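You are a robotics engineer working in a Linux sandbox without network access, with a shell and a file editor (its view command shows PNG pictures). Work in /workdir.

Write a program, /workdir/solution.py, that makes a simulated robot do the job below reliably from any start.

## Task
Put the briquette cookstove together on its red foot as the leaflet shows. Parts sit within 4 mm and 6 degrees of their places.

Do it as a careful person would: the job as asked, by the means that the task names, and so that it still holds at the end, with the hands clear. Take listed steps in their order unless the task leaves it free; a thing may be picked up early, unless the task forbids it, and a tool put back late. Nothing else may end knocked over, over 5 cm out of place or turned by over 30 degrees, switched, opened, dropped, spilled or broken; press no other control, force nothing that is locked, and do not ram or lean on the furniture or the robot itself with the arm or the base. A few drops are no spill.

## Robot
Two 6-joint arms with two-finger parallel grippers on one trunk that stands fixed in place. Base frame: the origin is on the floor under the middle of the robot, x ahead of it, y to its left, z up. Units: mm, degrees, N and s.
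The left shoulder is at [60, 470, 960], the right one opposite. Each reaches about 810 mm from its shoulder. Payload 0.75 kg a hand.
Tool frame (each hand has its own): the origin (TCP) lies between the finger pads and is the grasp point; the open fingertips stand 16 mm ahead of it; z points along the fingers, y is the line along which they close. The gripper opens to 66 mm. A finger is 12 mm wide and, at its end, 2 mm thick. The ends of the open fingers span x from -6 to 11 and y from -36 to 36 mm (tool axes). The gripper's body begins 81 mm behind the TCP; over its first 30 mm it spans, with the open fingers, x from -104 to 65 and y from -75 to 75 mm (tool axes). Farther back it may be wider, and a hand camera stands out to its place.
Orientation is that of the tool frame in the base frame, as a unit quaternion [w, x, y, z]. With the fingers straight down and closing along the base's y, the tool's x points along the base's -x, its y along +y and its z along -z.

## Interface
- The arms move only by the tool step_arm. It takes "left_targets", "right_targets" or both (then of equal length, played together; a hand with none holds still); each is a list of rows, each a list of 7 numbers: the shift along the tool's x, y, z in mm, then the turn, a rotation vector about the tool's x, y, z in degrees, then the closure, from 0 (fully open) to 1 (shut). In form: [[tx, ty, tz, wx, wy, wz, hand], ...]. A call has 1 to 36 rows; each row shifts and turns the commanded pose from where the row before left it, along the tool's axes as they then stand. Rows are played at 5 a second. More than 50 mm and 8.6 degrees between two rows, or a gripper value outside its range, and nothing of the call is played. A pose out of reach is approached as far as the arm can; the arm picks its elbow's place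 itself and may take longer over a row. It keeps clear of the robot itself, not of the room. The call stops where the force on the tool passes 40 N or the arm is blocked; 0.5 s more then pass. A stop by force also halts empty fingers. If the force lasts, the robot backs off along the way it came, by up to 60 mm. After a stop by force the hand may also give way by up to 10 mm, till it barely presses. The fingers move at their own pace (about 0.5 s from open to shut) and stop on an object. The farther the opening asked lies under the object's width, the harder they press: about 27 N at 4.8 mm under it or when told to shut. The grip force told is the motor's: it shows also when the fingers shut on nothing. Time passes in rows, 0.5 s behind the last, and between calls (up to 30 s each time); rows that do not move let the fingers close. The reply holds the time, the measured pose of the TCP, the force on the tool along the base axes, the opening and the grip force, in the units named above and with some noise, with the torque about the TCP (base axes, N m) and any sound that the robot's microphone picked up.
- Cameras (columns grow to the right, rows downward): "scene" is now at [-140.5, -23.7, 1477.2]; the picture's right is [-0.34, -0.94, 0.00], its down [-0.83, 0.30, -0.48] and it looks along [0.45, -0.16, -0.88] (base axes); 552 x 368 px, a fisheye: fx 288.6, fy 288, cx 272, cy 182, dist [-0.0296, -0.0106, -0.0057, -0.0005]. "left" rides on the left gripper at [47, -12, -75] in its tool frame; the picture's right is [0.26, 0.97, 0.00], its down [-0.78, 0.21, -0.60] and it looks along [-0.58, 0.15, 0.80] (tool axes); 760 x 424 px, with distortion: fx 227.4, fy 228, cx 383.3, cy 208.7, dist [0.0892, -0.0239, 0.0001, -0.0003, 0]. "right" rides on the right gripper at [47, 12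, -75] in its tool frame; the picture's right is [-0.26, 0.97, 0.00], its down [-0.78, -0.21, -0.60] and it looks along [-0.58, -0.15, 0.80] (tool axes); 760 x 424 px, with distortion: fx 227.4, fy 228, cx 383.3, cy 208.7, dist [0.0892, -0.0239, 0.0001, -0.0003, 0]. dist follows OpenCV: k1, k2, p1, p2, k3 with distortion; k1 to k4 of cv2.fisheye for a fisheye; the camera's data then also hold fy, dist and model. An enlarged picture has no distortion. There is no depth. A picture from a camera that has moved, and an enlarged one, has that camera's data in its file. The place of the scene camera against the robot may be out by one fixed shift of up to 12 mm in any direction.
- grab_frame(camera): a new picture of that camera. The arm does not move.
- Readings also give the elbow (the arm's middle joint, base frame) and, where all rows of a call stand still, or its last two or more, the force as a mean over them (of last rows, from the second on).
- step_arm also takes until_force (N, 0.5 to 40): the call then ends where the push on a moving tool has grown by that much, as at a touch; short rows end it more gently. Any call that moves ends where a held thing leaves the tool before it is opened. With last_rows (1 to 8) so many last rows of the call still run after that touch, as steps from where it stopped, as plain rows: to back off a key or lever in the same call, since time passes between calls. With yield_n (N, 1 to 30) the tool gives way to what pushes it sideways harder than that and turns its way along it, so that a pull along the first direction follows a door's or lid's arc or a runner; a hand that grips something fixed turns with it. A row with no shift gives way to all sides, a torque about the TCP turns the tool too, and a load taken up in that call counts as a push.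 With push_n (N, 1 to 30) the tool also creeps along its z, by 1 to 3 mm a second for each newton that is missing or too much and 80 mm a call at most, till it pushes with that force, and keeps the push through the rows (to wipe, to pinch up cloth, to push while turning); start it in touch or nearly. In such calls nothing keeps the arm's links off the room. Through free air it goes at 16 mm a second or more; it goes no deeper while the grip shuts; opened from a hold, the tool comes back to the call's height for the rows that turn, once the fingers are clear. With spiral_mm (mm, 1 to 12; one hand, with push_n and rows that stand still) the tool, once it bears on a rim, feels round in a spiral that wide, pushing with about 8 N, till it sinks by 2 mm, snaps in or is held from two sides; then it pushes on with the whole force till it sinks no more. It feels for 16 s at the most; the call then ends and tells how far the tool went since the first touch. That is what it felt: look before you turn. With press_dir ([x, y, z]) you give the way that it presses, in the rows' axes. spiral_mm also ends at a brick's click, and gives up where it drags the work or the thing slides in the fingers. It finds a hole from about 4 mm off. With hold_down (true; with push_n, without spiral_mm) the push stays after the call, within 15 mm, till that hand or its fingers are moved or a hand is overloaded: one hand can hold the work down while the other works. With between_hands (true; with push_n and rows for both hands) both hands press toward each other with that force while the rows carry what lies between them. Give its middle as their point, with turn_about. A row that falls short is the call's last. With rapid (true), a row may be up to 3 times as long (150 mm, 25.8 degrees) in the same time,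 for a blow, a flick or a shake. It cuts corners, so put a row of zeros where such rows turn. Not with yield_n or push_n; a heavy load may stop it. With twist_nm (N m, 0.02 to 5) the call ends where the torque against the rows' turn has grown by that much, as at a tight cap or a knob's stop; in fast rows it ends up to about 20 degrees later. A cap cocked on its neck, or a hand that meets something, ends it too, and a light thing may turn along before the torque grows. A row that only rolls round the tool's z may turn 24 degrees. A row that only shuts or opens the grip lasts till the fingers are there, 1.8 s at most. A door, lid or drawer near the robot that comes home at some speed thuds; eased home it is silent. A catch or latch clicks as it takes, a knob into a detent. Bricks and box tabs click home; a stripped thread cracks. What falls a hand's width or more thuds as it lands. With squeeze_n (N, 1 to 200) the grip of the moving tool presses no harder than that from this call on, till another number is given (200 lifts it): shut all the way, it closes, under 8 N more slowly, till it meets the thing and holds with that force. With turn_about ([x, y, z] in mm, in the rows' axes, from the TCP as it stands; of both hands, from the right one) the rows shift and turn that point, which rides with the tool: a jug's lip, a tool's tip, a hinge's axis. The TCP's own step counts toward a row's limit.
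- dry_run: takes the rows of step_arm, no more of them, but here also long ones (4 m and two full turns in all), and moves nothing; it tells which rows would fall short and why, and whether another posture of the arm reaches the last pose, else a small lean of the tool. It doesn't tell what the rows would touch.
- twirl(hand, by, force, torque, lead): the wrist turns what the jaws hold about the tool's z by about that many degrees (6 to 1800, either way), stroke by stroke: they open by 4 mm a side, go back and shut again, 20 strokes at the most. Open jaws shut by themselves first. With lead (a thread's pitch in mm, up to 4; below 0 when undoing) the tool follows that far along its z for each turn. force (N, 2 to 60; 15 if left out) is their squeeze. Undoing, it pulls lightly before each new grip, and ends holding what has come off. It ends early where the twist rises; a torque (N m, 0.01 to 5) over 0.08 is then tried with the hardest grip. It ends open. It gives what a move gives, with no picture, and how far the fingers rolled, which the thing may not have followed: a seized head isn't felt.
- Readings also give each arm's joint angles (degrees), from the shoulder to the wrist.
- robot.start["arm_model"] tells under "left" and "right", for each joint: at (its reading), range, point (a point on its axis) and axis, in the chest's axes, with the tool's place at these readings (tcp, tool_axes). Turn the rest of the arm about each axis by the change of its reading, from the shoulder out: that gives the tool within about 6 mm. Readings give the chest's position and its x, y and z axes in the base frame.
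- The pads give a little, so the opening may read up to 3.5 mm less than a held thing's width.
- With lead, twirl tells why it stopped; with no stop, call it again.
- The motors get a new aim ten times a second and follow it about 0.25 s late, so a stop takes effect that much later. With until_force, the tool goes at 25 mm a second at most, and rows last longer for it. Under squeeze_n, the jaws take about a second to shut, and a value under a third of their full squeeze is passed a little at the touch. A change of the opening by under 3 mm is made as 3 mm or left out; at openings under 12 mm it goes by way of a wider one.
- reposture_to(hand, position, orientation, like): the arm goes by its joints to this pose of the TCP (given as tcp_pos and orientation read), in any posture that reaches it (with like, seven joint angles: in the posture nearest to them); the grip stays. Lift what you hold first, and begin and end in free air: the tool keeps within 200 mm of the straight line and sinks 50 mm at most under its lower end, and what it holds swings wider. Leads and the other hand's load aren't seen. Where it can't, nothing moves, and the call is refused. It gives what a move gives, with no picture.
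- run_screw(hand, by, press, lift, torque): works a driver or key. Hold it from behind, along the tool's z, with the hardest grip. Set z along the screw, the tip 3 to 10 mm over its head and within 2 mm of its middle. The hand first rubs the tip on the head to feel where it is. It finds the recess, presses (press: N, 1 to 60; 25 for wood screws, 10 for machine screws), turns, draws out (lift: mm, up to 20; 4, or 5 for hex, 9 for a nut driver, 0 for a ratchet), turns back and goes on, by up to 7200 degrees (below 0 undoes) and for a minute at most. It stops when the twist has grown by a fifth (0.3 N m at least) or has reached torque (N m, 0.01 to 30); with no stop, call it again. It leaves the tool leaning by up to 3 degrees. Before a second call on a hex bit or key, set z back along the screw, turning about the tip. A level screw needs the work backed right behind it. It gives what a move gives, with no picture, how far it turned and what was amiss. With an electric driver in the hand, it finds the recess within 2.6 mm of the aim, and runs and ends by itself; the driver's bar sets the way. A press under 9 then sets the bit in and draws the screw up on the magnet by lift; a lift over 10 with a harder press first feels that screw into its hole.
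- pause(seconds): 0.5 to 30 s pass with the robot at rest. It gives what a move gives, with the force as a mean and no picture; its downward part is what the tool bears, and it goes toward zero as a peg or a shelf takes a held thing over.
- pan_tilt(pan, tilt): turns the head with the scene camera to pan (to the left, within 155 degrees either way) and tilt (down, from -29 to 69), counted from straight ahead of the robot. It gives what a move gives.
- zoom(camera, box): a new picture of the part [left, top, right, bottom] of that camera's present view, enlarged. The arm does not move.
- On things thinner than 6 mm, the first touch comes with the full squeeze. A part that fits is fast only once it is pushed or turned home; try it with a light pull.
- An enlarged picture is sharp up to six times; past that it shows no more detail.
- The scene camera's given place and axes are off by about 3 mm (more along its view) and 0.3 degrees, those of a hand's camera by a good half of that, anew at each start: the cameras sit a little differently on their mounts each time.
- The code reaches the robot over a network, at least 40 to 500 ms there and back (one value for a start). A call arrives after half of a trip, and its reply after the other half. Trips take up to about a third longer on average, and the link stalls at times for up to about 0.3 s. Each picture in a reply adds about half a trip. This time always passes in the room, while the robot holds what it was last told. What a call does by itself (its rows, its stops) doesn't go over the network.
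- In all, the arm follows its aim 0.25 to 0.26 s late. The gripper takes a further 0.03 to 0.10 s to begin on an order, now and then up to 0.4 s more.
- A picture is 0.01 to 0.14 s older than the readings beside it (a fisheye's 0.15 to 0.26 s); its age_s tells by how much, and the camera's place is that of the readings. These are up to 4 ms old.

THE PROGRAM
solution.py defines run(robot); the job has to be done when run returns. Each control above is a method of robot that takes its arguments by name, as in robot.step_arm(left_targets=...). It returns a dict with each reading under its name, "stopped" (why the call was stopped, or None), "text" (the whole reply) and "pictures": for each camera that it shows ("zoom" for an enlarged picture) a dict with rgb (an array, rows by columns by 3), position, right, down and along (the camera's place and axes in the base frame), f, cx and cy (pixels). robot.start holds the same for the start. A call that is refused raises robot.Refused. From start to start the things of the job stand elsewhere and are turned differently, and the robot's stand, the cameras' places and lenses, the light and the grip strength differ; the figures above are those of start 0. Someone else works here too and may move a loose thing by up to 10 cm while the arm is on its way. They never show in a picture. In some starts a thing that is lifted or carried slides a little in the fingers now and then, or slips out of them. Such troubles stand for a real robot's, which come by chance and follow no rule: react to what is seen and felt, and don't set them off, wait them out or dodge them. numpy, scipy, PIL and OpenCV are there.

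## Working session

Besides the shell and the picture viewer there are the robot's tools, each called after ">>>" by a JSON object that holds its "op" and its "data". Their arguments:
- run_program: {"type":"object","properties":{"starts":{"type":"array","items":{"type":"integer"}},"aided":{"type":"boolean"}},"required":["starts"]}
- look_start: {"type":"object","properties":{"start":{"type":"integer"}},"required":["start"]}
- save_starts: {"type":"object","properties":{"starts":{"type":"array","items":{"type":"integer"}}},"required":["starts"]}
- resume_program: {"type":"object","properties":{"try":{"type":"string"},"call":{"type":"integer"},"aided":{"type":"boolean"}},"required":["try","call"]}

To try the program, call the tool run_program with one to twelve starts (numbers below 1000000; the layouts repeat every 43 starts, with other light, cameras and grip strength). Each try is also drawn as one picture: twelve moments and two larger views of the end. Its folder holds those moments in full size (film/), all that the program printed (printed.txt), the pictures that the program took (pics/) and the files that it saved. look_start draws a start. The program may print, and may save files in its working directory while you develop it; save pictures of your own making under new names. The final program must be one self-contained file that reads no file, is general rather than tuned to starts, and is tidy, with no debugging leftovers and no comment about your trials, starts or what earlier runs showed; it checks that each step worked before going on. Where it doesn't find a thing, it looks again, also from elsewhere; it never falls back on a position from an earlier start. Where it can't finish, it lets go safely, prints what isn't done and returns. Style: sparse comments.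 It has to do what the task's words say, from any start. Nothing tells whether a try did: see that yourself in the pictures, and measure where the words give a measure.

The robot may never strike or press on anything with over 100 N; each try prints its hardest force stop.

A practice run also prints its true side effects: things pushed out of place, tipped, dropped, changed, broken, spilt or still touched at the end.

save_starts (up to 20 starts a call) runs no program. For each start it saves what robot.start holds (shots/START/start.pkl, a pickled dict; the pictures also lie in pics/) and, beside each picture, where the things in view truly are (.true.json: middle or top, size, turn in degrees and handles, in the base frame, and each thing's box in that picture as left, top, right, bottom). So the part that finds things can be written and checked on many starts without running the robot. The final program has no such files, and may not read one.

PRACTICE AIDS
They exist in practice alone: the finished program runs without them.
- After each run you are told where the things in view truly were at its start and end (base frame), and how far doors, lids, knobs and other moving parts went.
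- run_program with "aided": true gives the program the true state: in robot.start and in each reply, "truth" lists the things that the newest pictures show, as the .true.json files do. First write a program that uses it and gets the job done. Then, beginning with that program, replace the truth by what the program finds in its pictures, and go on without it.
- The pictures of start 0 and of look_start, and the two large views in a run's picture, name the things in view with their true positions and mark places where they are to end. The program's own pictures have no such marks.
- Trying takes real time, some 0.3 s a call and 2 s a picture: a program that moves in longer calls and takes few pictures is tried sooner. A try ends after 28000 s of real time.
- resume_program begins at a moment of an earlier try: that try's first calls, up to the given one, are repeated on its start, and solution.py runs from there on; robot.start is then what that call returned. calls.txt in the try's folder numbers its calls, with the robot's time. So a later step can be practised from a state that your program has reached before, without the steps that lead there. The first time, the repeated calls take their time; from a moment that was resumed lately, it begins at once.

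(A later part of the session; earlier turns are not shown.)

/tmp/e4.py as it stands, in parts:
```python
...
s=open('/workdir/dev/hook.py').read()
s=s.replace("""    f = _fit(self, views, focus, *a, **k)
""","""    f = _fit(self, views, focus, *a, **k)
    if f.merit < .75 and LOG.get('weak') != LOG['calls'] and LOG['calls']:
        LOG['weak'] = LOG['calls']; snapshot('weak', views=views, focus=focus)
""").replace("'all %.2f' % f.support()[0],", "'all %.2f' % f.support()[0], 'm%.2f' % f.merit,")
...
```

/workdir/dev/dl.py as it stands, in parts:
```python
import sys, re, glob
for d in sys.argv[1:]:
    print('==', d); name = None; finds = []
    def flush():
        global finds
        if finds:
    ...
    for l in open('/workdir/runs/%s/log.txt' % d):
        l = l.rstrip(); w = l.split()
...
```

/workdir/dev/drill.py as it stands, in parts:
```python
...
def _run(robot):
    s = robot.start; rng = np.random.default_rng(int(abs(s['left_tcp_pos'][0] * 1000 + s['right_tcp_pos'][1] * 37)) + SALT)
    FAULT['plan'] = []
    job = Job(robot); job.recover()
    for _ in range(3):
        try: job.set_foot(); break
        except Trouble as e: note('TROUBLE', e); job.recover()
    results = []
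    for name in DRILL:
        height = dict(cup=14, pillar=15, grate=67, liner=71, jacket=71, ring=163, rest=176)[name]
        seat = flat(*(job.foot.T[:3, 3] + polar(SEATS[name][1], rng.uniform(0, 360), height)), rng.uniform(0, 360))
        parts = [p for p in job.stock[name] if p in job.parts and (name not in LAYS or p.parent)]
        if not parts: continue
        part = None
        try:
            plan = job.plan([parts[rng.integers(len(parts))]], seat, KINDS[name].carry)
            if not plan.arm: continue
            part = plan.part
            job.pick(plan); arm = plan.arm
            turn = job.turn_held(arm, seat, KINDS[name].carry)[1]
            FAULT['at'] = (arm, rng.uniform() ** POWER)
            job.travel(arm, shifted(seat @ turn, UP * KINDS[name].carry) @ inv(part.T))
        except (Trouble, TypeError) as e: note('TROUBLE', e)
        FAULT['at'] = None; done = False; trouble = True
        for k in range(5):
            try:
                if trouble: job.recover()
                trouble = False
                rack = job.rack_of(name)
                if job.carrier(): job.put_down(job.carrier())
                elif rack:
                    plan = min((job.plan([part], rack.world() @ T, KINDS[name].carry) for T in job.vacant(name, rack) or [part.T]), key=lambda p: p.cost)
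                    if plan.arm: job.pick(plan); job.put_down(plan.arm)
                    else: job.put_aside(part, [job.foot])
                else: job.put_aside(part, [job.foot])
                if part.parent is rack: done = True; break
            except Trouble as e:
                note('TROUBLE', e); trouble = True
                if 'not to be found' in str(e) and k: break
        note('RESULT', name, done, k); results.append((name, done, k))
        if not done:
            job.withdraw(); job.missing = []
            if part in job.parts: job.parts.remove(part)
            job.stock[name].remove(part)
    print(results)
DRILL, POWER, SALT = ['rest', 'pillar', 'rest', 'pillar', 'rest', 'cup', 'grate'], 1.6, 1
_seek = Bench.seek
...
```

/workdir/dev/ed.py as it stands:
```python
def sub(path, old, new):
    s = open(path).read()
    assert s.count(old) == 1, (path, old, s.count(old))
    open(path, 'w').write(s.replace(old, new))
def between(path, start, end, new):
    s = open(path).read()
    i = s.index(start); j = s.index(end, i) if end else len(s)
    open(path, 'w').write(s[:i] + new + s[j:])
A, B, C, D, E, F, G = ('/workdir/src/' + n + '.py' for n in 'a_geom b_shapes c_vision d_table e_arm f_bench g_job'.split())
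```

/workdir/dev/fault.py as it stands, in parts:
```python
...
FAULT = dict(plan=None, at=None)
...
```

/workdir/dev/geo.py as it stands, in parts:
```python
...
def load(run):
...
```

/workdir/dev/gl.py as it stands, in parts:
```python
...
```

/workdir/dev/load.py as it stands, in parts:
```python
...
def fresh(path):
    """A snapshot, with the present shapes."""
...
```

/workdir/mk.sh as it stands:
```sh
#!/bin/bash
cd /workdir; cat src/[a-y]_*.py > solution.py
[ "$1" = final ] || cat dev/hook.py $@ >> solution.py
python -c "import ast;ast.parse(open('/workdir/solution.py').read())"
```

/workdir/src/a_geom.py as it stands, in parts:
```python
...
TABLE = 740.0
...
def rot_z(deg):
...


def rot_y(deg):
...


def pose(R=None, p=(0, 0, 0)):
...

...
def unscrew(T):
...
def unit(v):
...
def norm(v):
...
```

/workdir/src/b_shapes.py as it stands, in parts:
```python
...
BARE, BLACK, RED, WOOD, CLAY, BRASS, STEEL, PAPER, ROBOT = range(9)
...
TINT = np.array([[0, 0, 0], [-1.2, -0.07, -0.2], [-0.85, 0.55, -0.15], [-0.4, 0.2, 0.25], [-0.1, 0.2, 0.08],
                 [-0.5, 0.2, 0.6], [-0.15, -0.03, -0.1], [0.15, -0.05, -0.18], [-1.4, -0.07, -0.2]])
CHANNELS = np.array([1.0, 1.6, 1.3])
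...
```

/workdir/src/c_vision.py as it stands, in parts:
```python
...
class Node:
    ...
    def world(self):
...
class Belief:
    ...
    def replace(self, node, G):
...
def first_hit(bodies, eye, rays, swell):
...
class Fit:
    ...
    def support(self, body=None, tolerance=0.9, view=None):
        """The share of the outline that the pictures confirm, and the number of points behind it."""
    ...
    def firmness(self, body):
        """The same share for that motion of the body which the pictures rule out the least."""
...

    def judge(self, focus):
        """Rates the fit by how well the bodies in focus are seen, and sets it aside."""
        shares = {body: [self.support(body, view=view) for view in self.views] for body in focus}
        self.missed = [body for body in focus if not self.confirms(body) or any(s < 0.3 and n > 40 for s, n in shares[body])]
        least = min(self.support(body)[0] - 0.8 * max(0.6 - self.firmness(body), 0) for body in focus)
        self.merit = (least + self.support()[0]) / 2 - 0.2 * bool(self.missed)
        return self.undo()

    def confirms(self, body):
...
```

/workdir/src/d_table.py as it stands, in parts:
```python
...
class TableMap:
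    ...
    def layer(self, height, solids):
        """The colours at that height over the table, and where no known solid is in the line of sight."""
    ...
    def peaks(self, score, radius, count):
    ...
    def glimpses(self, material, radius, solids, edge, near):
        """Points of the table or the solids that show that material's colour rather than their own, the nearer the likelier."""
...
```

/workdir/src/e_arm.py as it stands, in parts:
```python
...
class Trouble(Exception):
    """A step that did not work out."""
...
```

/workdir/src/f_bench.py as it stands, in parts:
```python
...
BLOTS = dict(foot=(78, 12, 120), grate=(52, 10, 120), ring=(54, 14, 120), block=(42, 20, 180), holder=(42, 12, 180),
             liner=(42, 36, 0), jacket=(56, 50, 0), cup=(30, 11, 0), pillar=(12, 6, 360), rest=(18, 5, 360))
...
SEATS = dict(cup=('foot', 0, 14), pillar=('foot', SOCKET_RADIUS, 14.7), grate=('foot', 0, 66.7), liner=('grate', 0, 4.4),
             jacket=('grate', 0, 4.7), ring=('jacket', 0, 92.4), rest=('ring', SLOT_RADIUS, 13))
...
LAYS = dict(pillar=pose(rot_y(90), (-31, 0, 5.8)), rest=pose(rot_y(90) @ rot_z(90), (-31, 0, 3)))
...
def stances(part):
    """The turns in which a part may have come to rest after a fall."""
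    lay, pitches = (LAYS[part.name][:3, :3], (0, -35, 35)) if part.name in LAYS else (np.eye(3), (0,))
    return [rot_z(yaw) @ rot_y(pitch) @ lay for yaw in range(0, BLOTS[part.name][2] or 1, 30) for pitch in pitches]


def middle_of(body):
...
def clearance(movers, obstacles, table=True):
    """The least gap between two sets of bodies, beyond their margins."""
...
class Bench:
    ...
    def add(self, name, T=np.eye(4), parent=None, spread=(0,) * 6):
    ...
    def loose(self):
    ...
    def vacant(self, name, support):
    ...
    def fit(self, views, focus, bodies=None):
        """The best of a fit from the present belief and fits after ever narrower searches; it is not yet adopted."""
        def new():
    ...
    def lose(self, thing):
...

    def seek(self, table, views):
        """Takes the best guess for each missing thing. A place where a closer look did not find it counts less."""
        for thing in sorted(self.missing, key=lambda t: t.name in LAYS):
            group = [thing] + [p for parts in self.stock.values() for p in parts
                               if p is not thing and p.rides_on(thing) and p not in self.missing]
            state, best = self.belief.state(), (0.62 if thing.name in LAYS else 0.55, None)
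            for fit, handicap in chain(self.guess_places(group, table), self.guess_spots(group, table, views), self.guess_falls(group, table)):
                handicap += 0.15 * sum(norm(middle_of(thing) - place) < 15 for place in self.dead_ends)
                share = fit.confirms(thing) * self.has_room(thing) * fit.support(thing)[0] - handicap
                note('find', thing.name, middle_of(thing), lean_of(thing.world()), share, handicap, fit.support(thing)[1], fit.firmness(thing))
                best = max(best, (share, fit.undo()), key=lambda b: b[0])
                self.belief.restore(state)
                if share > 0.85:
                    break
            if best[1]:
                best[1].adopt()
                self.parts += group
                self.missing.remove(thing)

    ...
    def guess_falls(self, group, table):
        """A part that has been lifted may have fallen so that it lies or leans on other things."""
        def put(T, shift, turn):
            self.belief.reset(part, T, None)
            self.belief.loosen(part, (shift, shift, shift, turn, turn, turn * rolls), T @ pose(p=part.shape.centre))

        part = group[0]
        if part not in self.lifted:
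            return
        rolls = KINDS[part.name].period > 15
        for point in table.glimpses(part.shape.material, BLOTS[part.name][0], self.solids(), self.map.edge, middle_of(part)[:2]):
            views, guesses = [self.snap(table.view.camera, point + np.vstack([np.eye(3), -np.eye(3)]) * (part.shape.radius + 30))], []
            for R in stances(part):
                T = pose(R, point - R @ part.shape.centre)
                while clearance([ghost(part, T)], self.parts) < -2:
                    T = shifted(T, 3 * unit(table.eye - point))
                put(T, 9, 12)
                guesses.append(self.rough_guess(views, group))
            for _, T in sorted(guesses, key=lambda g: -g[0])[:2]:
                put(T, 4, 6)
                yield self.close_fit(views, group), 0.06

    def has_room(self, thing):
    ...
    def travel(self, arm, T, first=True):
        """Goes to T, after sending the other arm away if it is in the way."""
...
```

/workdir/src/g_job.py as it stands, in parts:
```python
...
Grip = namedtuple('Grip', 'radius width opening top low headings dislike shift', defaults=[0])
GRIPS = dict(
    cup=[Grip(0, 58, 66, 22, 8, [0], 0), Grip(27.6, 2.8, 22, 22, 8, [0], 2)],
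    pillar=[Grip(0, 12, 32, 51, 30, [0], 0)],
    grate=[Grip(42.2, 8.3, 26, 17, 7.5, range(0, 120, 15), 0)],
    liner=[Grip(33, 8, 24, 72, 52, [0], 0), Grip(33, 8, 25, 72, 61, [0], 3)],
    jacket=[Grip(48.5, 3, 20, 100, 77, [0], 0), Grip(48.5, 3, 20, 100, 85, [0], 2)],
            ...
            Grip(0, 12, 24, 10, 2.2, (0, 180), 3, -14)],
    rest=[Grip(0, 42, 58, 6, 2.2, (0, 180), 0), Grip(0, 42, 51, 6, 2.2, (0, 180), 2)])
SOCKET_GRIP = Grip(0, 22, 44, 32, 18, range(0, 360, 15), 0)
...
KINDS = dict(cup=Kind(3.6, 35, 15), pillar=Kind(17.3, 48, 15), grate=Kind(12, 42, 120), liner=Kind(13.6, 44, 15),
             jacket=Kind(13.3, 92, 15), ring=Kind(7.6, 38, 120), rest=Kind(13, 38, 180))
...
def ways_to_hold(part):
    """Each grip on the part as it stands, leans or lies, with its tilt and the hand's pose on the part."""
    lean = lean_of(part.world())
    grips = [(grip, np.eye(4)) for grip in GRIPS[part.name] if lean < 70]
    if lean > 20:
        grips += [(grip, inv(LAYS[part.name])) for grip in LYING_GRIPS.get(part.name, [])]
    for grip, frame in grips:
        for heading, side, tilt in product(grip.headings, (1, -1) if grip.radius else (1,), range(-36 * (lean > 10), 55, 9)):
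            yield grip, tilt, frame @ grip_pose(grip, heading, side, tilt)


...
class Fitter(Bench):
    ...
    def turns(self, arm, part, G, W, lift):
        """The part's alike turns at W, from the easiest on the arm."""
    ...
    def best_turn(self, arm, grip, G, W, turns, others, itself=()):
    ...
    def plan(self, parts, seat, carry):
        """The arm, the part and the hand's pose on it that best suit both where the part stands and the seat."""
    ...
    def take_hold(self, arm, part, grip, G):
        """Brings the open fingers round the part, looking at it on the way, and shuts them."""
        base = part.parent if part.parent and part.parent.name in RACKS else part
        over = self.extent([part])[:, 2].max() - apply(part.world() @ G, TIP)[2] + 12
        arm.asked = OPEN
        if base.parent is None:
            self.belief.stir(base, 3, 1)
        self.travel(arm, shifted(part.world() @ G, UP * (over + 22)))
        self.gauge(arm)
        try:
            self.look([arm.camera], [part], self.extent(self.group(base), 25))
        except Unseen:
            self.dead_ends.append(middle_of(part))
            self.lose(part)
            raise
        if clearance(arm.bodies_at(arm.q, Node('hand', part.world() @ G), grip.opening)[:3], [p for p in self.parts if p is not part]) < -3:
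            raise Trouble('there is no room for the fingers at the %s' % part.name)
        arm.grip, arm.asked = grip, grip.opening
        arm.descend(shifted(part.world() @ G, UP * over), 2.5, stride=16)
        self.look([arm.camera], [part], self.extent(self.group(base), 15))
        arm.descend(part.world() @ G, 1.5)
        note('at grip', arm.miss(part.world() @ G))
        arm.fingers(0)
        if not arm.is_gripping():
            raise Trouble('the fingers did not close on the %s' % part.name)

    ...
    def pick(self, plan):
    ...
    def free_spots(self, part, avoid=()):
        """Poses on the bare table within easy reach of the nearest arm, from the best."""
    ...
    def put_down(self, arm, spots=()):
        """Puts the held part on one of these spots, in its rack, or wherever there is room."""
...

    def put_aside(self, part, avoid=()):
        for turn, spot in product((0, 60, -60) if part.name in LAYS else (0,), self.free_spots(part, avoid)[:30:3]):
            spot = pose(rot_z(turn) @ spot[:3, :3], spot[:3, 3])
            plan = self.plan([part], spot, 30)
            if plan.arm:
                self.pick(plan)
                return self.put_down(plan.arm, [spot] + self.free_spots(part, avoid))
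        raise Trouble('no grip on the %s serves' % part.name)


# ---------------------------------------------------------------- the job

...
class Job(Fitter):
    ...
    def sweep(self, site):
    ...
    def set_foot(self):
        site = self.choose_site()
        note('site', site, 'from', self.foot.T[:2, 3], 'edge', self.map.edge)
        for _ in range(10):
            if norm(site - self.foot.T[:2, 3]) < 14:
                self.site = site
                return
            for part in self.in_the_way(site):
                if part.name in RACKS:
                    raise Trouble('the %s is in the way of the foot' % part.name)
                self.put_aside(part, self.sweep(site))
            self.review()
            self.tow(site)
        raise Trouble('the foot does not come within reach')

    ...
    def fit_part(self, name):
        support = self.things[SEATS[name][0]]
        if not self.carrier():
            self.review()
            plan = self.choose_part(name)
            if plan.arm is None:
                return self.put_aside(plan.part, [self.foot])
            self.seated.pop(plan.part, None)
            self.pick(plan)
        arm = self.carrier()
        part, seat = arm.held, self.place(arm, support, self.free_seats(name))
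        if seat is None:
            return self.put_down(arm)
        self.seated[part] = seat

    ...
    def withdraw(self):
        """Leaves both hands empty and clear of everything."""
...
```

```bash
cd /workdir && export OMP_NUM_THREADS=1 OPENBLAS_NUM_THREADS=1 && cat > /tmp/e.py <<'EOF'
exec(open('/workdir/dev/ed.py').read())
between(D, '    def glimpses(', None, '''    def glimpses(self, material, radius, solids, edge, near):
        """Points of the table or the solids whose colour tends to that material's, the nearer the likelier."""
        P = np.dstack([self.xy, np.full(self.xy.shape[:2], TABLE)])
        rays, (tint, seen) = unit(P - self.eye), self.layer(0, [])
        depth, ground = (a.reshape(seen.shape) for a in first_hit(solids, self.eye, rays.reshape(-1, 3), 1.0)[:2])
        points, score = self.eye + rays * np.minimum(depth, norm(P - self.eye))[..., None], np.zeros(seen.shape)
        for under in set(ground[seen]) - {ROBOT}:
            cells = seen & (ground == under) & (points[..., 0] > edge)
            cells &= cv2.erode(np.uint8(ground == under), None) > 0
            if cells.any():
                change = (tint - self.bare)[cells]
                own = np.median(change, 0)
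                change, way = (change - own) * (0.3, 1, 1), unit((TINT[material] * CHANNELS - own) * (0.3, 1, 1))
                score[cells] = np.clip(change @ way / 0.2, 0, 1) * (unit(change) @ way) ** 2
        score = cv2.GaussianBlur(score, (0, 0), 0.6 * radius / self.CELL) * np.exp(-norm(points[..., :2] - near) / 100)
        return [points[cell] for cell in self.peaks(score, radius, 5)]
''')
EOF
python /tmp/e.py; python dev/gl.py 031 | cut -c1-200
```

```text
start44 0041 rest [([443, -178, 743], 90, [6, 126, 86, 97, 174])]
start44 0167 pillar [([363, 294, 778], 0, [4, 22, 24, 49, 32])]
start44 0236 rest [([430, -365, 743], 90, [272, 262, 306, 275, 288]), ([457, -108, 760], 0, [33, 9, 91, 58, 29])]
start44 0301 pillar [([376, 136, 746], 90, [9, 20, 153, 121, 184])]
start44 0446 rest [([343, 26, 767], 155, [10, 41, 83, 124, 113]), ([457, -108, 760], 0, [156, 132, 94, 35, 61])]
start44 0540 cup [([539, -34, 751], 0, [6, 20, 31, 25, 28])]
start44 0591 grate [([511, 186, 749], 0, [15, 33, 51, 30, 53])]
start46 0106 rest [([408, -126, 743], 90, [13, 39, 51, 98, 90])]
start46 0152 pillar [([362, 475, 778], 0, [7, 25, 22, 29, 40])]
start46 0217 rest [([405, -74, 774], 0, [11, 40, 14, 35, 67]), ([408, -126, 743], 90, [58, 13, 38, 77, 98])]
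start46 0264 pillar [([384, 320, 746], 90, [11, 25, 68, 93, 70])]
start46 0361 rest [([405, -74, 774], 0, [44, 11, 74, 77, 17]), ([408, -126, 743], 90, [11, 58, 29, 46, 34]), ([392, -156, 760], 0, [39, 89, 15, 39, 67])]
start53 0041 rest [([399, -226, 770], 0, [69, 205, 144, 194, 174]), ([393, -274, 770], 0, [108, 252, 190, 241, 220]), ([356, -192, 743], 90, [22, 168, 144, 192, 137])]
start53 0114 pillar [([368, 333, 772], 90, [8, 34, 34, 20, 43]), ([378, 272, 778], 0, [55, 92, 29, 55, 34]), ([384, 224, 778], 0, [101, 137, 75, 99, 73])]
start53 0183 rest [([394, -273, 770], 0, [186, 167, 183, 240, 251]), ([758, -91, 756], 69, [219, 246, 309, 188, 334])]
start53 0307 pillar [([373, 319, 778], 0, [33, 155, 180, 38, 62]), ([131, 235, 6], 90, [672, 784, 782, 636, 660]), ([384, 224, 778], 0, [59, 91, 105, 67, 30])]
start53 0360 rest [([400, -225, 770], 0, [190, 144, 160, 124, 211]), ([484, -107, 774], 0, [54, 15, 21, 33, 139]), ([758, -91, 756], 69, [190, 215, 182, 242, 332])]
start53 0478 cup [([633, -75, 751], 0, [18, 27, 43, 29, 18])]
start53 0530 grate [([513, 59, 755], 7, [8, 39, 41, 41, 39])]
start57 0085 rest [([387, -81, 770], 69, [9, 74, 43, 93, 23])]
start57 0192 pillar [([465, 301, 746], 90, [14, 82, 12, 79, 189])]
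start57 0237 rest [([387, -81, 770], 69, [194, 203, 213, 237, 13]), ([414, -293, 761], 88, [5, 27, 24, 54, 206])]
start57 0335 pillar [([465, 301, 746], 90, [324, 325, 283, 356, 251]), ([428, -27, 786], 0, [13, 11, 75, 26, 91])]
start57 0381 rest [([387, -81, 770], 69, [197, 256, 228, 196, 252]), ([414, -294, 761], 88, [5, 66, 43, 30, 73]), ([408, -369, 770], 0, [74, 6, 44, 85, 41])]
start57 0518 cup [([442, 6, 760], 20, [101, 5, 121, 72, 19])]
start57 0662 grate [([408, -22, 775], 13, [4, 38, 39, 49, 51])]
```

```bash
cd /workdir && export OMP_NUM_THREADS=1 OPENBLAS_NUM_THREADS=1 && cat > /tmp/e.py <<'EOF'
exec(open('/workdir/dev/ed.py').read())
sub(F, """    lay, pitches = (LAYS[part.name][:3, :3], (0, -35, 35)) if part.name in LAYS else (np.eye(3), (0,))
    return [rot_z(yaw) @ rot_y(pitch) @ lay for yaw in range(0, BLOTS[part.name][2] or 1, 30) for pitch in pitches]
""", """    standing = [rot_z(yaw) for yaw in range(0, SEATS[part.name].period, 30)]
    if part.name not in LAYS:
        return standing
    return standing + [rot_z(yaw) @ rot_y(lean) @ roll for yaw in range(0, 360, 30) for lean in (55, 90, 125) for roll in standing[::3]]
""".replace('SEATS[part.name].period', 'KINDS[part.name].period'))
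sub(F, "share = fit.confirms(thing) * self.has_room(thing) * fit.support(thing)[0] - handicap", "share = fit.confirms(thing) * self.has_room(thing) * fit.rating(thing) - handicap")
sub(C, """        least = min(self.support(body)[0] - 0.8 * max(0.6 - self.firmness(body), 0) for body in focus)
        self.merit = (least + self.support()[0]) / 2 - 0.2 * bool(self.missed)
""", """        self.merit = (min(map(self.rating, focus)) + self.support()[0]) / 2 - 0.2 * bool(self.missed)
""")
sub(C, """    def judge(self, focus):""", """    def rating(self, body):
        return self.support(body)[0] - 0.8 * max(0.6 - self.firmness(body), 0)

    def judge(self, focus):""")
EOF
python /tmp/e.py; cat > /tmp/t.py <<'EOF'
exec(open('/workdir/dev/load.py').read())
note = lambda *a: None
for f, name in (('031_start57/snap0194_trouble', 'pillar'), ('031_start46/snap0108_trouble', 'rest')):
    job = fresh('/workdir/runs/%s.pkl' % f)['job']; part = [p for p in job.stock[name] if not p.parent][0]
    print(unscrew(part.T), [(p.name, round(clearance([part], [p], False), 1)) for p in job.parts if p is not part and clearance([part], [p], False) < 60])
    for arm in job.arms:
        res = {}
        for grip, tilt, G in ways_to_hold(part):
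            c = job.best_turn(arm, grip, G, part.world(), job.turns(arm, part, G, part.world(), 55), [p for p in job.parts if p is not part], [part])[0]
            if c < np.inf: res.setdefault((grip.width, grip.opening, grip.shift), []).append((tilt, round(float(c), 1)))
        print(arm.name, res)
    t0 = time.time(); sp = job.free_spots(part, [job.foot]); print(len(sp), time.time() - t0); print(job.plan([part], sp[0], 30)[:3], time.time() - t0)
EOF
python /tmp/t.py
```

```text
[ 495.4  296.2  745.8 -117.1   19.4  117.1] [('block', np.float64(45.0)), ('liner', np.float64(1.6))]
left {}
right {}
112 0.3258390426635742
(inf, None, None) 2.9909157752990723
[ 409.3 -146.5  743.    24.2  114.1  114.1] [('foot', np.float64(13.6)), ('holder', np.float64(9.8)), ('rest', np.float64(27.3)), ('jacket', np.float64(3.4))]
left {}
right {}
117 0.3276185989379883
(inf, None, None) 0.4008917808532715
```

```bash
cd /workdir && export OMP_NUM_THREADS=1 OPENBLAS_NUM_THREADS=1 && cat > /tmp/e.py <<'EOF'
exec(open('/workdir/dev/ed.py').read())
sub(G, """    rest=[Grip(0, 42, 58, 6, 2.2, (0, 180), 0), Grip(0, 42, 51, 6, 2.2, (0, 180), 2)])""",
"""    rest=[Grip(0, 42, 58, 6, 2.2, (0, 180), 0), Grip(0, 42, 51, 6, 2.2, (0, 180), 2), Grip(0, 20.2, 29, 6, 2.2, [0], 3, -22),
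          Grip(0, 20.2, 29, 6, 2.2, [180], 3, 22)])""")
sub(G, "for grip in GRIPS[part.name] if lean < 70]", "for grip in GRIPS[part.name]]")
between(G, "    def put_aside(self, part, avoid=()):", "# ---------------------------------------------------------------- the job", '''    def put_aside(self, part, avoid):
        """Moves the part to a free spot. Returns False if no grip serves for that."""
        if self.plan([part], part.world(), 30).arm:
            spots = self.free_spots(part, avoid)
            for turn, spot in product((0, 60, -60) if part.name in LAYS else (0,), spots[:30:3]):
                spot = pose(rot_z(turn) @ spot[:3, :3], spot[:3, 3])
                plan = self.plan([part], spot, 30)
                if plan.arm:
                    self.pick(plan)
                    self.put_down(plan.arm, [spot] + spots)
                    return True
        return False

    def shift(self, part, avoid):
        """Puts the part aside, or else a part that crowds it. If neither can be done, it may not be where it seems."""
        gaps = {p: clearance([part], [p], False) for p in self.loose() if p.name in SEATS and p is not part}
        neighbours = sorted((p for p in gaps if gaps[p] < 40), key=gaps.get)
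        if not self.put_aside(part, avoid) and not any(self.put_aside(p, [part, *avoid]) for p in neighbours):
            self.give_up_place(part)
            raise Trouble('no grip on the %s serves' % part.name)


''')
sub(G, """            self.dead_ends.append(middle_of(part))
            self.lose(part)
""", """            self.give_up_place(part)
""")
sub(F, """    def seek(self, table, views):""", """    def give_up_place(self, thing):
        self.dead_ends.append(middle_of(thing))
        self.lose(thing)

    def seek(self, table, views):""")
sub(G, "                self.put_aside(part, self.sweep(site))", "                self.shift(part, self.sweep(site))")
sub(G, "                return self.put_aside(plan.part, [self.foot])", "                return self.shift(plan.part, [self.foot])")
EOF
python /tmp/e.py; sed -i 's/job.put_aside(/job.shift(/g' dev/drill.py; grep -n "shift\b" src/g_job.py | head -20
```

```text
7:Grip = namedtuple('Grip', 'radius width opening top low headings dislike shift', defaults=[0])
31:    T = tool(rot_z(heading) @ (grip.shift, grip.radius * side, (grip.top + grip.low) / 2), heading, tilt)
333:    def shift(self, part, avoid):
451:                self.shift(part, self.sweep(site))
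482:            shift = best_of([part for part, seat in self.seated.items() if part.name == name and plan_for(spare, seat).arm])
483:            best = shift if shift.cost + 12 < best.cost else best
492:                return self.shift(plan.part, [self.foot])
```

```bash
cd /workdir && sed -i 's/def shift(self/def clear_away(self/; s/self\.shift(/self.clear_away(/' src/g_job.py && sed -i 's/job.shift(/job.clear_away(/g' dev/drill.py && python - <<'EOF'
exec(open('/workdir/dev/ed.py').read())
P='/workdir/dev/drill.py'
sub(P, """                elif rack:
                    plan = min((job.plan([part], rack.world() @ T, KINDS[name].carry) for T in job.vacant(name, rack) or [part.T]), key=lambda p: p.cost)
                    if plan.arm: job.pick(plan); job.put_down(plan.arm)
                    else: job.clear_away(part, [job.foot])
                else: job.clear_away(part, [job.foot])
                if part.parent is rack: done = True; break
""", """                else:
                    plan = job.plan([part], seat, KINDS[name].carry)
                    if plan.arm: job.pick(plan); job.put_down(plan.arm); done = True; break
                    else: job.clear_away(part, [job.foot])
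""")
sub(P, "        if not done:\n            job.withdraw(); job.missing = []\n            if part in job.parts: job.parts.remove(part)\n            job.stock[name].remove(part)\n",
"        if not done:\n            job.withdraw(); failed.add(name); job.missing = []\n            if part: job.stock[name].remove(part)\n")
sub(P, "        if not parts: continue\n", "        if not parts or name in failed: continue\n")
sub(P, "    results = []\n", "    results, failed = [], set()\n")
sub(P, "            FAULT['at'] = (arm, rng.uniform() ** POWER)\n            job.travel(", "            FAULT['at'] = (arm, rng.uniform() ** POWER * (.3 if name in LAYS else 1))\n            if turn is not None: job.travel(")
sub(P, "'cup', 'grate'], 1.6, 1", "'pillar', 'cup', 'ring'], 1.0, 2")
EOF
./mk.sh dev/fault.py dev/drill.py
```

```text
(no output)
```

>>> {"op": "run_program", "data": {"starts": [45,54,55,58,63,64], "aided": true}}

```text
start 45: the program ran to its end; ended at 1220 s after 802 calls; force stops 0; side effects: none; picture: runs/032_start45/film.png
truly, at the start (base frame, mm): stove foot middle [534.0, -18.0, 756.0], turned 93.0 degrees; ash cup middle [385.0, -19.0, 751.0], turned 2.0 degrees; pillar middle [372.0, 343.0, 778.0], turned -66.0 degrees; pillar middle [392.0, 300.0, 778.0], turned -66.0 degrees; pillar middle [411.0, 256.0, 778.0], turned -66.0 degrees; grate middle [559.0, 210.0, 749.0], turned -125.0 degrees; clay liner middle [411.0, 479.0, 776.0], turned -59.0 degrees; stove jacket middle [547.0, -184.0, 790.0], turned -100.0 degrees; top ring middle [658.0, -403.0, 755.0], turned 170.0 degrees; pot rest middle [382.0, -221.0, 770.0], turned -76.0 degrees; pot rest middle [393.0, -268.0, 770.0], turned -76.0 degrees; pot rest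 middle [405.0, -314.0, 770.0], turned -76.0 degrees; pillar block middle [392.0, 300.0, 753.0], turned -66.0 degrees; slotted holder middle [393.0, -268.0, 751.0], turned -76.0 degrees
truly, at the end (base frame, mm): stove foot middle [413.0, -28.0, 756.0], turned 93.0 degrees; ash cup middle [460.0, -215.0, 751.0], turned -32.0 degrees; pillar middle [388.0, 342.0, 778.0], turned -177.0 degrees; pillar middle [430.0, 248.0, 772.0], turned 174.0 degrees; pillar middle [390.0, 256.0, 772.0], turned -99.0 degrees; grate middle [559.0, 210.0, 749.0], turned -125.0 degrees; clay liner middle [411.0, 479.0, 776.0], turned -59.0 degrees; stove jacket middle [600.0, -251.0, 790.0], turned -100.0 degrees; top ring middle [547.0, -399.0, 755.0], turned 159.0 degrees; pot rest middle [394.0, -266.0, 770.0], turned -74.0 degrees; pot rest middle [419.0, -204.0, 762.0], turned -62.0 degrees; pot rest middle [406.0, -313.0, 770.0], turned -75.0 degrees; slotted holder middle [393.0, -267.0, 751.0], turned -74.0 degrees; pillar block middle [405.0, 298.0, 753.0], turned -68.0 degrees
[('rest', True, 0), ('pillar', True, 3), ('rest', True, 0), ('pillar', True, 1), ('rest', True, 1), ('pillar', False, 4), ('cup', True, 0), ('ring', True, 0)]

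start 54: the program ran to its end; ended at 862 s after 511 calls; force stops 0; side effects: none; picture: runs/032_start54/film.png
truly, at the start (base frame, mm): stove foot middle [512.0, -74.0, 756.0], turned -90.0 degrees; ash cup middle [371.0, -82.0, 751.0], turned -126.0 degrees; pillar middle [356.0, 243.0, 778.0], turned -62.0 degrees; pillar middle [378.0, 200.0, 778.0], turned -62.0 degrees; pillar middle [400.0, 158.0, 778.0], turned -62.0 degrees; grate middle [552.0, 96.0, 749.0], turned 173.0 degrees; clay liner middle [589.0, 252.0, 776.0], turned -134.0 degrees; stove jacket middle [600.0, -300.0, 790.0], turned 180.0 degrees; top ring middle [447.0, -578.0, 755.0], turned -67.0 degrees; pot rest middle [488.0, -266.0, 770.0], turned -122.0 degrees; pot rest middle [462.0, -307.0, 770.0], turned -122.0 degrees; pillar block middle [378.0, 200.0, 753.0], turned -62.0 degrees; slotted holder middle [462.0, -307.0, 751.0], turned -122.0 degrees
truly, at the end (base frame, mm): stove foot middle [406.0, -12.0, 756.0], turned -69.0 degrees; ash cup middle [349.0, -174.0, 751.0], turned -58.0 degrees; pillar middle [365.0, 229.0, 798.0], turned -64.0 degrees; pillar middle [378.0, 200.0, 778.0], turned -62.0 degrees; pillar middle [400.0, 158.0, 778.0], turned -62.0 degrees; grate middle [552.0, 96.0, 749.0], turned 173.0 degrees; clay liner middle [589.0, 252.0, 776.0], turned -134.0 degrees; stove jacket middle [600.0, -300.0, 790.0], turned 180.0 degrees; top ring middle [385.0, -474.0, 755.0], turned 149.0 degrees; pot rest middle [492.0, -264.0, 770.0], turned -123.0 degrees; pot rest middle [404.0, -266.0, 760.0], turned -123.0 degrees; pot rest middle [440.0, -345.0, 770.0], turned -123.0 degrees; slotted holder middle [466.0, -304.0, 751.0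], turned -123.0 degrees
[('rest', True, 0), ('pillar', False, 4), ('rest', True, 0), ('rest', False, 4), ('cup', True, 0), ('ring', True, 0)]

start 55: the program ran to its end; ended at 416 s after 321 calls; force stops 0; side effects: none; picture: runs/032_start55/film.png
truly, at the start (base frame, mm): stove foot middle [568.0, -68.0, 756.0], turned 109.0 degrees; ash cup middle [386.0, -53.0, 751.0], turned 169.0 degrees; pillar middle [409.0, 308.0, 778.0], turned -92.0 degrees; pillar middle [407.0, 260.0, 778.0], turned -92.0 degrees; pillar middle [405.0, 212.0, 778.0], turned -92.0 degrees; grate middle [542.0, 165.0, 749.0], turned -100.0 degrees; clay liner middle [395.0, 61.0, 776.0], turned 111.0 degrees; stove jacket middle [636.0, -277.0, 790.0], turned 142.0 degrees; top ring middle [587.0, -482.0, 755.0], turned 112.0 degrees; pot rest middle [417.0, -274.0, 770.0], turned -72.0 degrees; pot rest middle [432.0, -319.0, 770.0], turned -72.0 degrees; pot rest middle [447.0, -365.0, 770.0], turned -72.0 degrees; pillar block middle [407.0, 260.0, 753.0], turned -92.0 degrees; slotted holder middle [432.0, -319.0, 751.0], turned -72.0 degrees
truly, at the end (base frame, mm): stove foot middle [421.0, -30.0, 756.0], turned 74.0 degrees; ash cup middle [507.0, -250.0, 751.0], turned 150.0 degrees; pillar middle [407.0, 288.0, 783.0], turned -90.0 degrees; pillar middle [408.0, 258.0, 778.0], turned -94.0 degrees; pillar middle [405.0, 212.0, 778.0], turned -93.0 degrees; grate middle [542.0, 165.0, 749.0], turned -100.0 degrees; clay liner middle [541.0, 318.0, 776.0], turned 140.0 degrees; stove jacket middle [636.0, -277.0, 790.0], turned 142.0 degrees; top ring middle [587.0, -482.0, 755.0], turned 112.0 degrees; pot rest middle [416.0, -272.0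, 770.0], turned -72.0 degrees; pot rest middle [431.0, -318.0, 770.0], turned -72.0 degrees; pot rest middle [446.0, -363.0, 770.0], turned -71.0 degrees; slotted holder middle [431.0, -318.0, 751.0], turned -72.0 degrees; pillar block middle [408.0, 260.0, 753.0], turned -93.0 degrees
EXC TypeError: 'NoneType' object is not subscriptable

start 58: the program ran to its end; ended at 511 s after 353 calls; force stops 0; side effects: none; picture: runs/032_start58/film.png
truly, at the start (base frame, mm): stove foot middle [529.0, 42.0, 756.0], turned 94.0 degrees; ash cup middle [406.0, 226.0, 751.0], turned 71.0 degrees; pillar middle [405.0, 472.0, 778.0], turned -99.0 degrees; pillar middle [398.0, 424.0, 778.0], turned -99.0 degrees; pillar middle [391.0, 377.0, 778.0], turned -99.0 degrees; grate middle [558.0, 282.0, 749.0], turned 118.0 degrees; clay liner middle [516.0, 437.0, 776.0], turned 157.0 degrees; stove jacket middle [580.0, -150.0, 790.0], turned -92.0 degrees; top ring middle [659.0, -332.0, 755.0], turned 78.0 degrees; pot rest middle [384.0, -106.0, 770.0], turned -77.0 degrees; pot rest middle [395.0, -153.0, 770.0], turned -77.0 degrees; pot rest middle [405.0, -200.0, 770.0], turned -77.0 degrees; slotted holder middle [395.0, -153.0, 751.0], turned -77.0 degrees; pillar block middle [398.0, 424.0, 753.0], turned -99.0 degrees
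truly, at the end (base frame, mm): stove foot middle [408.0, 16.0, 756.0], turned 95.0 degrees; ash cup middle [407.0, 224.0, 751.0], turned 71.0 degrees; pillar middle [407.0, 471.0, 778.0], turned -98.0 degrees; pillar middle [400.0, 423.0, 778.0], turned -93.0 degrees; pillar middle [325.0, 322.0, 746.0], turned -66.0 degrees; grate middle [558.0, 282.0, 749.0], turned 118.0 degrees; clay liner middle [516.0, 437.0, 776.0], turned 157.0 degrees; stove jacket middle [580.0, -150.0, 790.0], turned -92.0 degrees; top ring middle [659.0, -332.0, 755.0], turned 78.0 degrees; pot rest middle [390.0, -108.0, 770.0], turned -77.0 degrees; pot rest middle [401.0, -154.0, 770.0], turned -77.0 degrees; pot rest middle [412.0, -200.0, 770.0], turned 103.0 degrees; pillar block middle [400.0, 423.0, 753.0], turned -98.0 degrees
EXC TypeError: 'NoneType' object is not subscriptable

start 63: the program ran to its end; ended at 1588 s after 873 calls; force stops 0; side effects: none; picture: runs/032_start63/film.png
truly, at the start (base frame, mm): stove foot middle [542.0, -112.0, 756.0], turned -76.0 degrees; ash cup middle [388.0, -127.0, 751.0], turned 164.0 degrees; pillar middle [496.0, 325.0, 778.0], turned -53.0 degrees; pillar middle [525.0, 287.0, 778.0], turned -53.0 degrees; pillar middle [555.0, 249.0, 778.0], turned -53.0 degrees; grate middle [429.0, 79.0, 749.0], turned -79.0 degrees; clay liner middle [582.0, 123.0, 776.0], turned -4.0 degrees; stove jacket middle [664.0, -318.0, 790.0], turned -157.0 degrees; top ring middle [700.0, -485.0, 755.0], turned 74.0 degrees; pot rest middle [497.0, -268.0, 770.0], turned -76.0 degrees; pot rest middle [509.0, -315.0, 770.0], turned -76.0 degrees; pot rest middle [520.0, -361.0, 770.0], turned -76.0 degrees; pillar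 block middle [525.0, 287.0, 753.0], turned -53.0 degrees; slotted holder middle [509.0, -315.0, 751.0], turned -76.0 degrees
truly, at the end (base frame, mm): 
[('rest', True, 0), ('pillar', True, 0), ('rest', True, 0), ('pillar', False, 4), ('rest', False, 4), ('cup', True, 0), ('ring', False, 4)]

start 64: the program ran to its end; ended at 1003 s after 505 calls; force stops 0; side effects: none; picture: runs/032_start64/film.png
truly, at the start (base frame, mm): stove foot middle [365.0, 53.0, 756.0], turned -2.0 degrees; ash cup middle [505.0, -27.0, 751.0], turned -2.0 degrees; pillar middle [407.0, 317.0, 778.0], turned -125.0 degrees; pillar middle [380.0, 278.0, 778.0], turned -125.0 degrees; pillar middle [353.0, 238.0, 778.0], turned -125.0 degrees; grate middle [576.0, 171.0, 749.0], turned -161.0 degrees; clay liner middle [404.0, 450.0, 776.0], turned -177.0 degrees; stove jacket middle [542.0, -190.0, 790.0], turned 16.0 degrees; top ring middle [425.0, -389.0, 755.0], turned -175.0 degrees; pot rest middle [371.0, -123.0, 770.0], turned -100.0 degrees; pot rest middle [363.0, -170.0, 770.0], turned -100.0 degrees; pot rest middle [355.0, -217.0, 770.0], turned -100.0 degrees; slotted holder middle [363.0, -170.0, 751.0], turned -100.0 degrees; pillar block middle [380.0, 278.0, 753.0], turned -125.0 degrees
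truly, at the end (base frame, mm): stove foot middle [365.0, 53.0, 756.0], turned -2.0 degrees; ash cup middle [555.0, 324.0, 751.0], turned 69.0 degrees; pillar middle [313.0, 306.0, 746.0], turned 40.0 degrees; grate middle [576.0, 171.0, 749.0], turned -161.0 degrees; clay liner middle [404.0, 450.0, 776.0], turned -177.0 degrees; stove jacket middle [544.0, -189.0, 790.0], turned 17.0 degrees; top ring middle [438.0, -360.0, 755.0], turned 46.0 degrees; pot rest middle [391.0, -69.0, 743.0], turned 88.0 degrees; pot rest middle [364.0, -162.0, 770.0], turned -99.0 degrees; pot rest middle [357.0, -209.0, 770.0], turned -99.0 degrees; slotted holder middle [364.0, -162.0, 751.0], turned -99.0 degrees; pillar block middle [382.0, 277.0, 753.0], turned -126.0 degrees
[('rest', True, 1), ('pillar', True, 2), ('rest', False, 4), ('pillar', True, 0), ('pillar', False, 4), ('cup', True, 0), ('ring', True, 0)]
```

```bash
cd /workdir && tail -n 40 runs/032_start55/log.txt | grep -B12 "TypeError" | cut -c1-150 | tail -12; for s in 45 54 63; do python dev/dl.py 032_start$s | cut -c1-125 | grep -v "held \[\|STOPPED" | awk '!(/no grip/ && p ~ /no grip/) {print} {p=$0}' | awk '/FAULT/{buf=""} {buf=buf "\n" $0} /RESULT/{ if ($0 !~ /True 0/) print buf; buf=""}' | head -48; done
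```

```text
    bodies = [body for T in poses for body in arm.bodies(T, opening)]
                                              ~~~~~~~~~~^^^^^^^^^^^^
  File "solution.py", line 871, in bodies
    return self.bodies_at(q, self.hand if T is None else Node('hand', T), self.opening if opening is None else opening)
           ~~~~~~~~~~~~~~^^^^^^^^^^^^^^^^^^^^^^^^^^^^^^^^^^^^^^^^^^^^^^^^^^^^^^^^^^^^^^^^^^^^^^^^^^^^^^^^^^^^^^^^^^^^^^
  File "solution.py", line 874, in bodies_at
    _, fore, upper = self.frames(q)
                     ~~~~~~~~~~~^^^
  File "solution.py", line 832, in frames
    upper = pose(rot_z(q[0]) @ rot_y(q[1] + BEND), self.shoulder)
                       ~^^^
TypeError: 'NoneType' object is not subscriptable

165 184 FAULT drop pillar row 6 of 51 at [411.9 302.5 850.1]
      best of 3:  pillar [454.7 326. 745.8] 90.0 0.97 0.0 65.0 0.85
180  203 TRUTH pillar [374, 344, 778] y-66 t0; pillar [409, 291, 798] y-64 t0; pillar [413, 257, 778] y-66 t0;
180 203 plan left pillar 1.31 width 12 low 2.2 tilt 63.0
182 212 TROUBLE the pillar is not seen where it should be
      best of 4:  pillar [445.4 320.7 762.3] 100.76 0.94 0.06 96.0 0.83
192 219 plan left pillar 1.28 width 12 low 2.2 tilt 63.0
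194 231 TROUBLE the pillar is not seen where it should be
      best of 6:  pillar [432.8 313.5 775.4] 96.32 0.94 0.06 104.0 0.86
205 237 plan left pillar 2.81 width 12 low 2.2 tilt 63.0
207 251 TROUBLE the pillar is not seen where it should be
      best of 7:  pillar [419.7 306. 790.8] 0.8 0.93 0.06 85.0 0.93
218 257 plan left pillar 1.01 width 12 low 30 tilt 27.0
280 333 released pillar [ 1.3 -0.2 0.3 0.1 0. 0.4] 0.97
280 333 RESULT pillar True 3

369 463 FAULT drop pillar row 10 of 54 at [417.2 327.5 851.2]
      best of 1:  pillar [460.4 353.6 745.8] 90.0 0.98 0.0 66.0 0.88
383  482 TRUTH pillar [415, 316, 798] y-65 t0; pillar [400, 301, 778] y-66 t0; pillar [418, 257, 778] y-67 t0;
383 482 plan left pillar 1.44 width 12 low 2.2 tilt 63.0
385 491 TROUBLE the pillar is not seen where it should be
      best of 5:  pillar [444.1 343.4 767.3] 0.07 0.93 0.06 73.0 0.92
395 497 plan left pillar 1.59 width 12 low 30 tilt 27.0
439 571 released pillar [-0.1 1.4 0.1 -0.2 0.1 2.1] 0.97
439 571 RESULT pillar True 1

452 591 FAULT drop rest row 12 of 42 at [ 448.7 -191.9 851.7]
      best of 29:  rest [ 390.8 -253.1 743. ] 90.0 0.99 0.0 71.0 0.63
490  680 TRUTH rest [378, -222, 770] y-75 t0; rest [419, -205, 761] y-66 t37; rest [405, -314, 770] y-75 t0;
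490 680 TROUBLE no grip on the rest serves
      best of 13:  rest [ 376.1 -208.3 783. ] 0.93 0.78 0.06 176.0 0.56
503 680 plan right rest 4.88 width 6 low 24 tilt 18.0
543 792 released rest [ 1.2 0.8 -0.2 0.1 0.3 -0.2] 0.89
543 792 RESULT rest True 1

557 812 FAULT drop pillar row 4 of 40 at [432.3 264. 818. ]
      best of 6:  pillar [375.9 270.5 815.7] 76.35 0.9 0.06 110.0 0.69
575  829 TRUTH pillar [386, 346, 778] y-177 t0; pillar [403, 301, 778] y-71 t0; pillar [401, 275, 772] y-135 t90;
575 829 plan left pillar 1.57 width 12 low 2.2 tilt 54.0
577 841 TROUBLE the pillar is not seen where it should be
      best of 13:  pillar [409.8 289.1 769.3] 91.87 0.82 0.06 74.0 0.74
591 848 TROUBLE no grip on the pillar serves
      best of 13:  pillar [374.8 270.3 817.6] 76.61 0.75 0.21 109.0 0.72
604 848 plan left pillar 1.59 width 12 low 2.2 tilt 54.0
606 890 TROUBLE the pillar is not seen where it should be
      best of 4:  pillar [408.3 313.8 786.7] 12.47 0.93 0.06 70.0 0.85
616 898 plan left pillar 0.65 width 12 low 30 tilt 18.0

187 243 FAULT drop pillar row 7 of 37 at [374.5 222.6 849.1]
      best of 2:  pillar [353.4 229.9 780.6] 26.7 0.95 0.05 18.0 0.84
201  263 TRUTH pillar [365, 229, 798] y-64 t0; pillar [378, 200, 778] y-62 t0; pillar [400, 158, 778] y-62 t0;
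201 263 plan left pillar 0.36 width 12 low 30 tilt 9.0
204 278 TROUBLE the pillar is not seen where it should be
      best of 6:  pillar [392.7 229.8 776.1] 103.3 0.94 0.06 104.0 0.81
216 291 plan left pillar 2.65 width 12 low 2.2 tilt 63.0
218 308 TROUBLE the pillar is not seen where it should be
      best of 7:  pillar [403. 234.4 762.3] 102.56 0.94 0.06 85.0 0.66
229 315 plan left pillar 4.08 width 12 low 2.2 tilt 72.0
231 334 TROUBLE the pillar is not seen where it should be
      best of 13:  pillar [371.3 220.2 788.3] 58.5 0.84 0.06 100.0 0.6
245 341 plan left pillar 1.24 width 12 low 30 tilt 9.0
247 367 TROUBLE the pillar is not seen where it should be
      best of 13:  pillar [392.5 230. 775.8] 103.25 0.79 0.21 104.0 0.84
261 376 plan left pillar 2.76 width 12 low 2.2 tilt 63.0
263 400 TROUBLE the pillar is not seen where it should be
263 400 RESULT pillar False 4

338 523 FAULT drop rest row 3 of 35 at [ 476.1 -316.1 822.6]
      best of 10:  rest [ 422. -344.3 746.8] 40.89 0.9 0.06 104.0 0.65
357  536 TRUTH rest [492, -264, 770] y-123 t0; rest [404, -266, 760] y-123 t180; rest [440, -345, 770] y-123 t0;
357 536 plan right rest 4.16 width 42 low 28 tilt 27.0
359 560 TROUBLE there is no room for the fingers at the rest
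      best of 4:  rest [ 422.2 -344.8 745.4] 41.13 0.91 0.06 93.0 0.66
369 569 plan right rest 4.68 width 42 low 28 tilt 27.0
371 585 TROUBLE there is no room for the fingers at the rest
      best of 4:  rest [ 421.8 -344.4 745.3] 41.17 0.91 0.06 93.0 0.66
381 594 plan right rest 4.72 width 42 low 28 tilt 27.0
383 610 TROUBLE there is no room for the fingers at the rest
      best of 4:  rest [ 420.9 -344. 745.4] 41.16 0.91 0.06 93.0 0.66
393 619 plan right rest 4.67 width 42 low 28 tilt 27.0
395 637 TROUBLE there is no room for the fingers at the rest
      best of 4:  rest [ 419.1 -343.1 746.7] 41.0 0.91 0.06 98.0 0.66
405 646 plan right rest 4.22 width 42 low 28 tilt 27.0
407 663 TROUBLE there is no room for the fingers at the rest
407 663 RESULT rest False 4

366 502 FAULT drop pillar row 6 of 26 at [514.3 236.8 816.6]
      best of 1:  pillar [470.3 182. 745.8] 90.0 1.0 0.0 83.0 0.87
380  521 TRUTH pillar [498, 327, 778] y-53 t0; pillar [465, 175, 751] y-43 t90; pillar [556, 250, 778] y-53 t0;
380 521 plan left grate 0.12 width 8.3 low 7.5 tilt 0.0
402 568 plan left pillar 1.25 width 12 low 2.2 tilt 72.0
404 575 TROUBLE the pillar is not seen where it should be
      best of 1:  pillar [450.3 417.1 745.8] 90.0 0.92 0.0 78.0 0.75
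411  582 TRUTH pillar [498, 327, 778] y-53 t0; pillar [445, 407, 751] y-17 t90; pillar [556, 250, 778] y-53 t0;
411 582 plan left grate 0.12 width 8.3 low 7.5 tilt 0.0
435 630 plan left pillar 1.22 width 12 low 2.2 tilt 72.0
437 636 TROUBLE the pillar is not seen where it should be
      best of 1:  pillar [443.3 212. 745.8] 90.0 1.0 0.0 83.0 0.83
444  643 TRUTH pillar [498, 327, 778] y-53 t0; pillar [439, 205, 751] y-43 t90; pillar [556, 250, 778] y-53 t0;
444 643 plan left grate 0.11 width 8.3 low 7.5 tilt 0.0
466 691 RESULT pillar False 4

479 716 FAULT drop rest row 2 of 39 at [ 499.8 -314.2 818.4]
      best of 53:  pillar [442.7 407.5 756.7] 88.25 0.89 0.06 83.0 0.86
530  844 TRUTH 
530 844 plan right rest 5.07 width 42 low 2.2 tilt 63.0
532 849 TROUBLE the rest is not seen where it should be
      best of 39:  rest [ 402.8 -450.3 1038.5] 96.88 0.75 0.21 35.0 0.59
568 951 TROUBLE no grip on the rest serves
      best of 39:  rest [ 420.9 -449.7 1050. ] 14.1 0.68 0.06 31.0 0.56
603 1045 plan right rest 1.32 width 42 low 28 tilt 18.0
605 1048 TROUBLE the rest is not seen where it should be
      best of 39:  rest [ 415.4 -444. 1019.8] 48.76 0.78 0.06 41.0 0.47
641 1155 plan right rest 2.91 width 6 low 24 tilt 45.0
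643 1159 TROUBLE the rest is not seen where it should be
      best of 28:  rest [ 508.3 -366.7 743. ] 90.0 1.0 0.0 11.0 1.0
673 1242 TROUBLE no grip on the rest serves
673 1242 RESULT rest False 4

742 1357 FAULT drop ring row 23 of 43 at [ 622.7 -235.4 905.1]
      best of 18:  ring [549.6 -69. 767. ] 11.29 0.86 0.06 27.0 0.6
769 1398 plan right ring 0.3 width 44 low 18 tilt 18.0
771 1404 TROUBLE the ring is not seen where it should be
      best of 26:  ring [529.8 -48.2 786. ] 5.46 0.83 0.06 46.0 0.49
796 1445 plan right ring 0.8 width 44 low 18 tilt 27.0
798 1452 TROUBLE the ring is not seen where it should be
      best of 26:  ring [534.1 -10.5 807.8] 16.4 0.83 0.06 35.0 0.7
823 1491 plan right ring 0.41 width 44 low 18 tilt 18.0
825 1498 TROUBLE the ring is not seen where it should be
      best of 19:  ring [556.5 -55.8 777.8] 20.86 0.89 0.06 39.0 0.64
847 1533 plan right ring 0.45 width 44 low 18 tilt 18.0
849 1539 TROUBLE the ring is not seen where it should be
      best of 18:  ring [545.9 -38.3 788.3] 16.83 0.86 0.06 39.0 0.69
```

```bash
cd /workdir && export OMP_NUM_THREADS=1 OPENBLAS_NUM_THREADS=1 && awk '$1>=357 && $1<=359' runs/032_start54/log.txt | grep look; awk '$1>=440 && $1<=482' runs/032_start63/log.txt | grep -v "find\|  down" | cut -c1-150 | tail -22; n=$(awk '$1>=357 && $1<=359' runs/032_start54/log.txt | grep -o "look[0-9]*" | head -1); python - <<EOF
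from PIL import Image
import glob
a=Image.open('/workdir/runs/032_start54/$n.jpg'); f=sorted(glob.glob('/workdir/runs/032_start63/film/*'))[-1]; print(f); b=Image.open(f).convert('RGB'); b=b.resize((760,int(b.height*760/b.width)))
c=Image.new('RGB',(1520,max(a.height,b.height))); c.paste(a,(0,0)); c.paste(b,(760,0)); c.save('/workdir/pics/a.png')
EOF
```

```text
359  560    look065 rest [7.7] |r 0.71/82 d18.5,0.8 all 0.86 m0.74 firm 0.51
359  560    look066 rest [10.1] |r 0.47/89 d14.3,1.0 all 0.72 m0.26 firm 0.27
444  643 TRUTH foot [417, -23, 756] y-71 t0; cup [392, -271, 751] y150 t0; pillar [498, 327, 778] y-53 t0; pillar [439, 205, 751] y-43 t90; pillar [55
444  643 MISSING []
444  643 plan left grate 0.11 width 8.3 low 7.5 tilt 0.0
446  661    look093 grate [6.2] |l 0.98/109 d0.6,0.3 all 0.93 m0.96 firm 0.92
448  663    look094 grate [1.4] |l 0.98/99 d0.3,0.1 all 0.98 m0.98 firm 0.94
451  667 at grip [-0.1 -0.   0.7]
454  671    look095 grate [9.2] |l 0.99/68 d3.0,2.2 all 1.00 m1.00 firm 0.95
454  671 held [ 2.8 -0.9 -0.5  0.   0.3  2.2] 7.3
456  679    look096 grate [2.9] |l 1.00/67 d0.4,0.5 all 1.00 m1.00 firm 0.94
466  691    look097 grate [9.0] |l 0.90/103 d0.4,0.1 all 0.92 m0.92 firm 0.78
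466  691 RESULT pillar False 4
467  696 plan right rest 1.52 width 42 low 28 tilt 18.0
469  702    look098 rest [5.3] |r 1.00/123 d2.1,0.2 all 0.91 m0.95 firm 1.00
472  706    look099 rest [1.2] |r 0.99/123 d0.2,0.1 all 0.93 m0.96 firm 0.95
475  710 at grip [-0.6 -0.3  0.1]
478  714    look100 rest [5.8] |r 0.98/165 d1.7,1.3 all 0.90 m0.94 firm 0.97
478  714 held [ 0.9 -1.4 -0.3 -0.1 -1.2 -0.2] 40.9
479  716 FAULT drop rest row 2 of 39 at [ 499.8 -314.2  818.4]
481  719 TROUBLE the rest was let fall
/workdir/runs/032_start63/film/11_1588s.png
```

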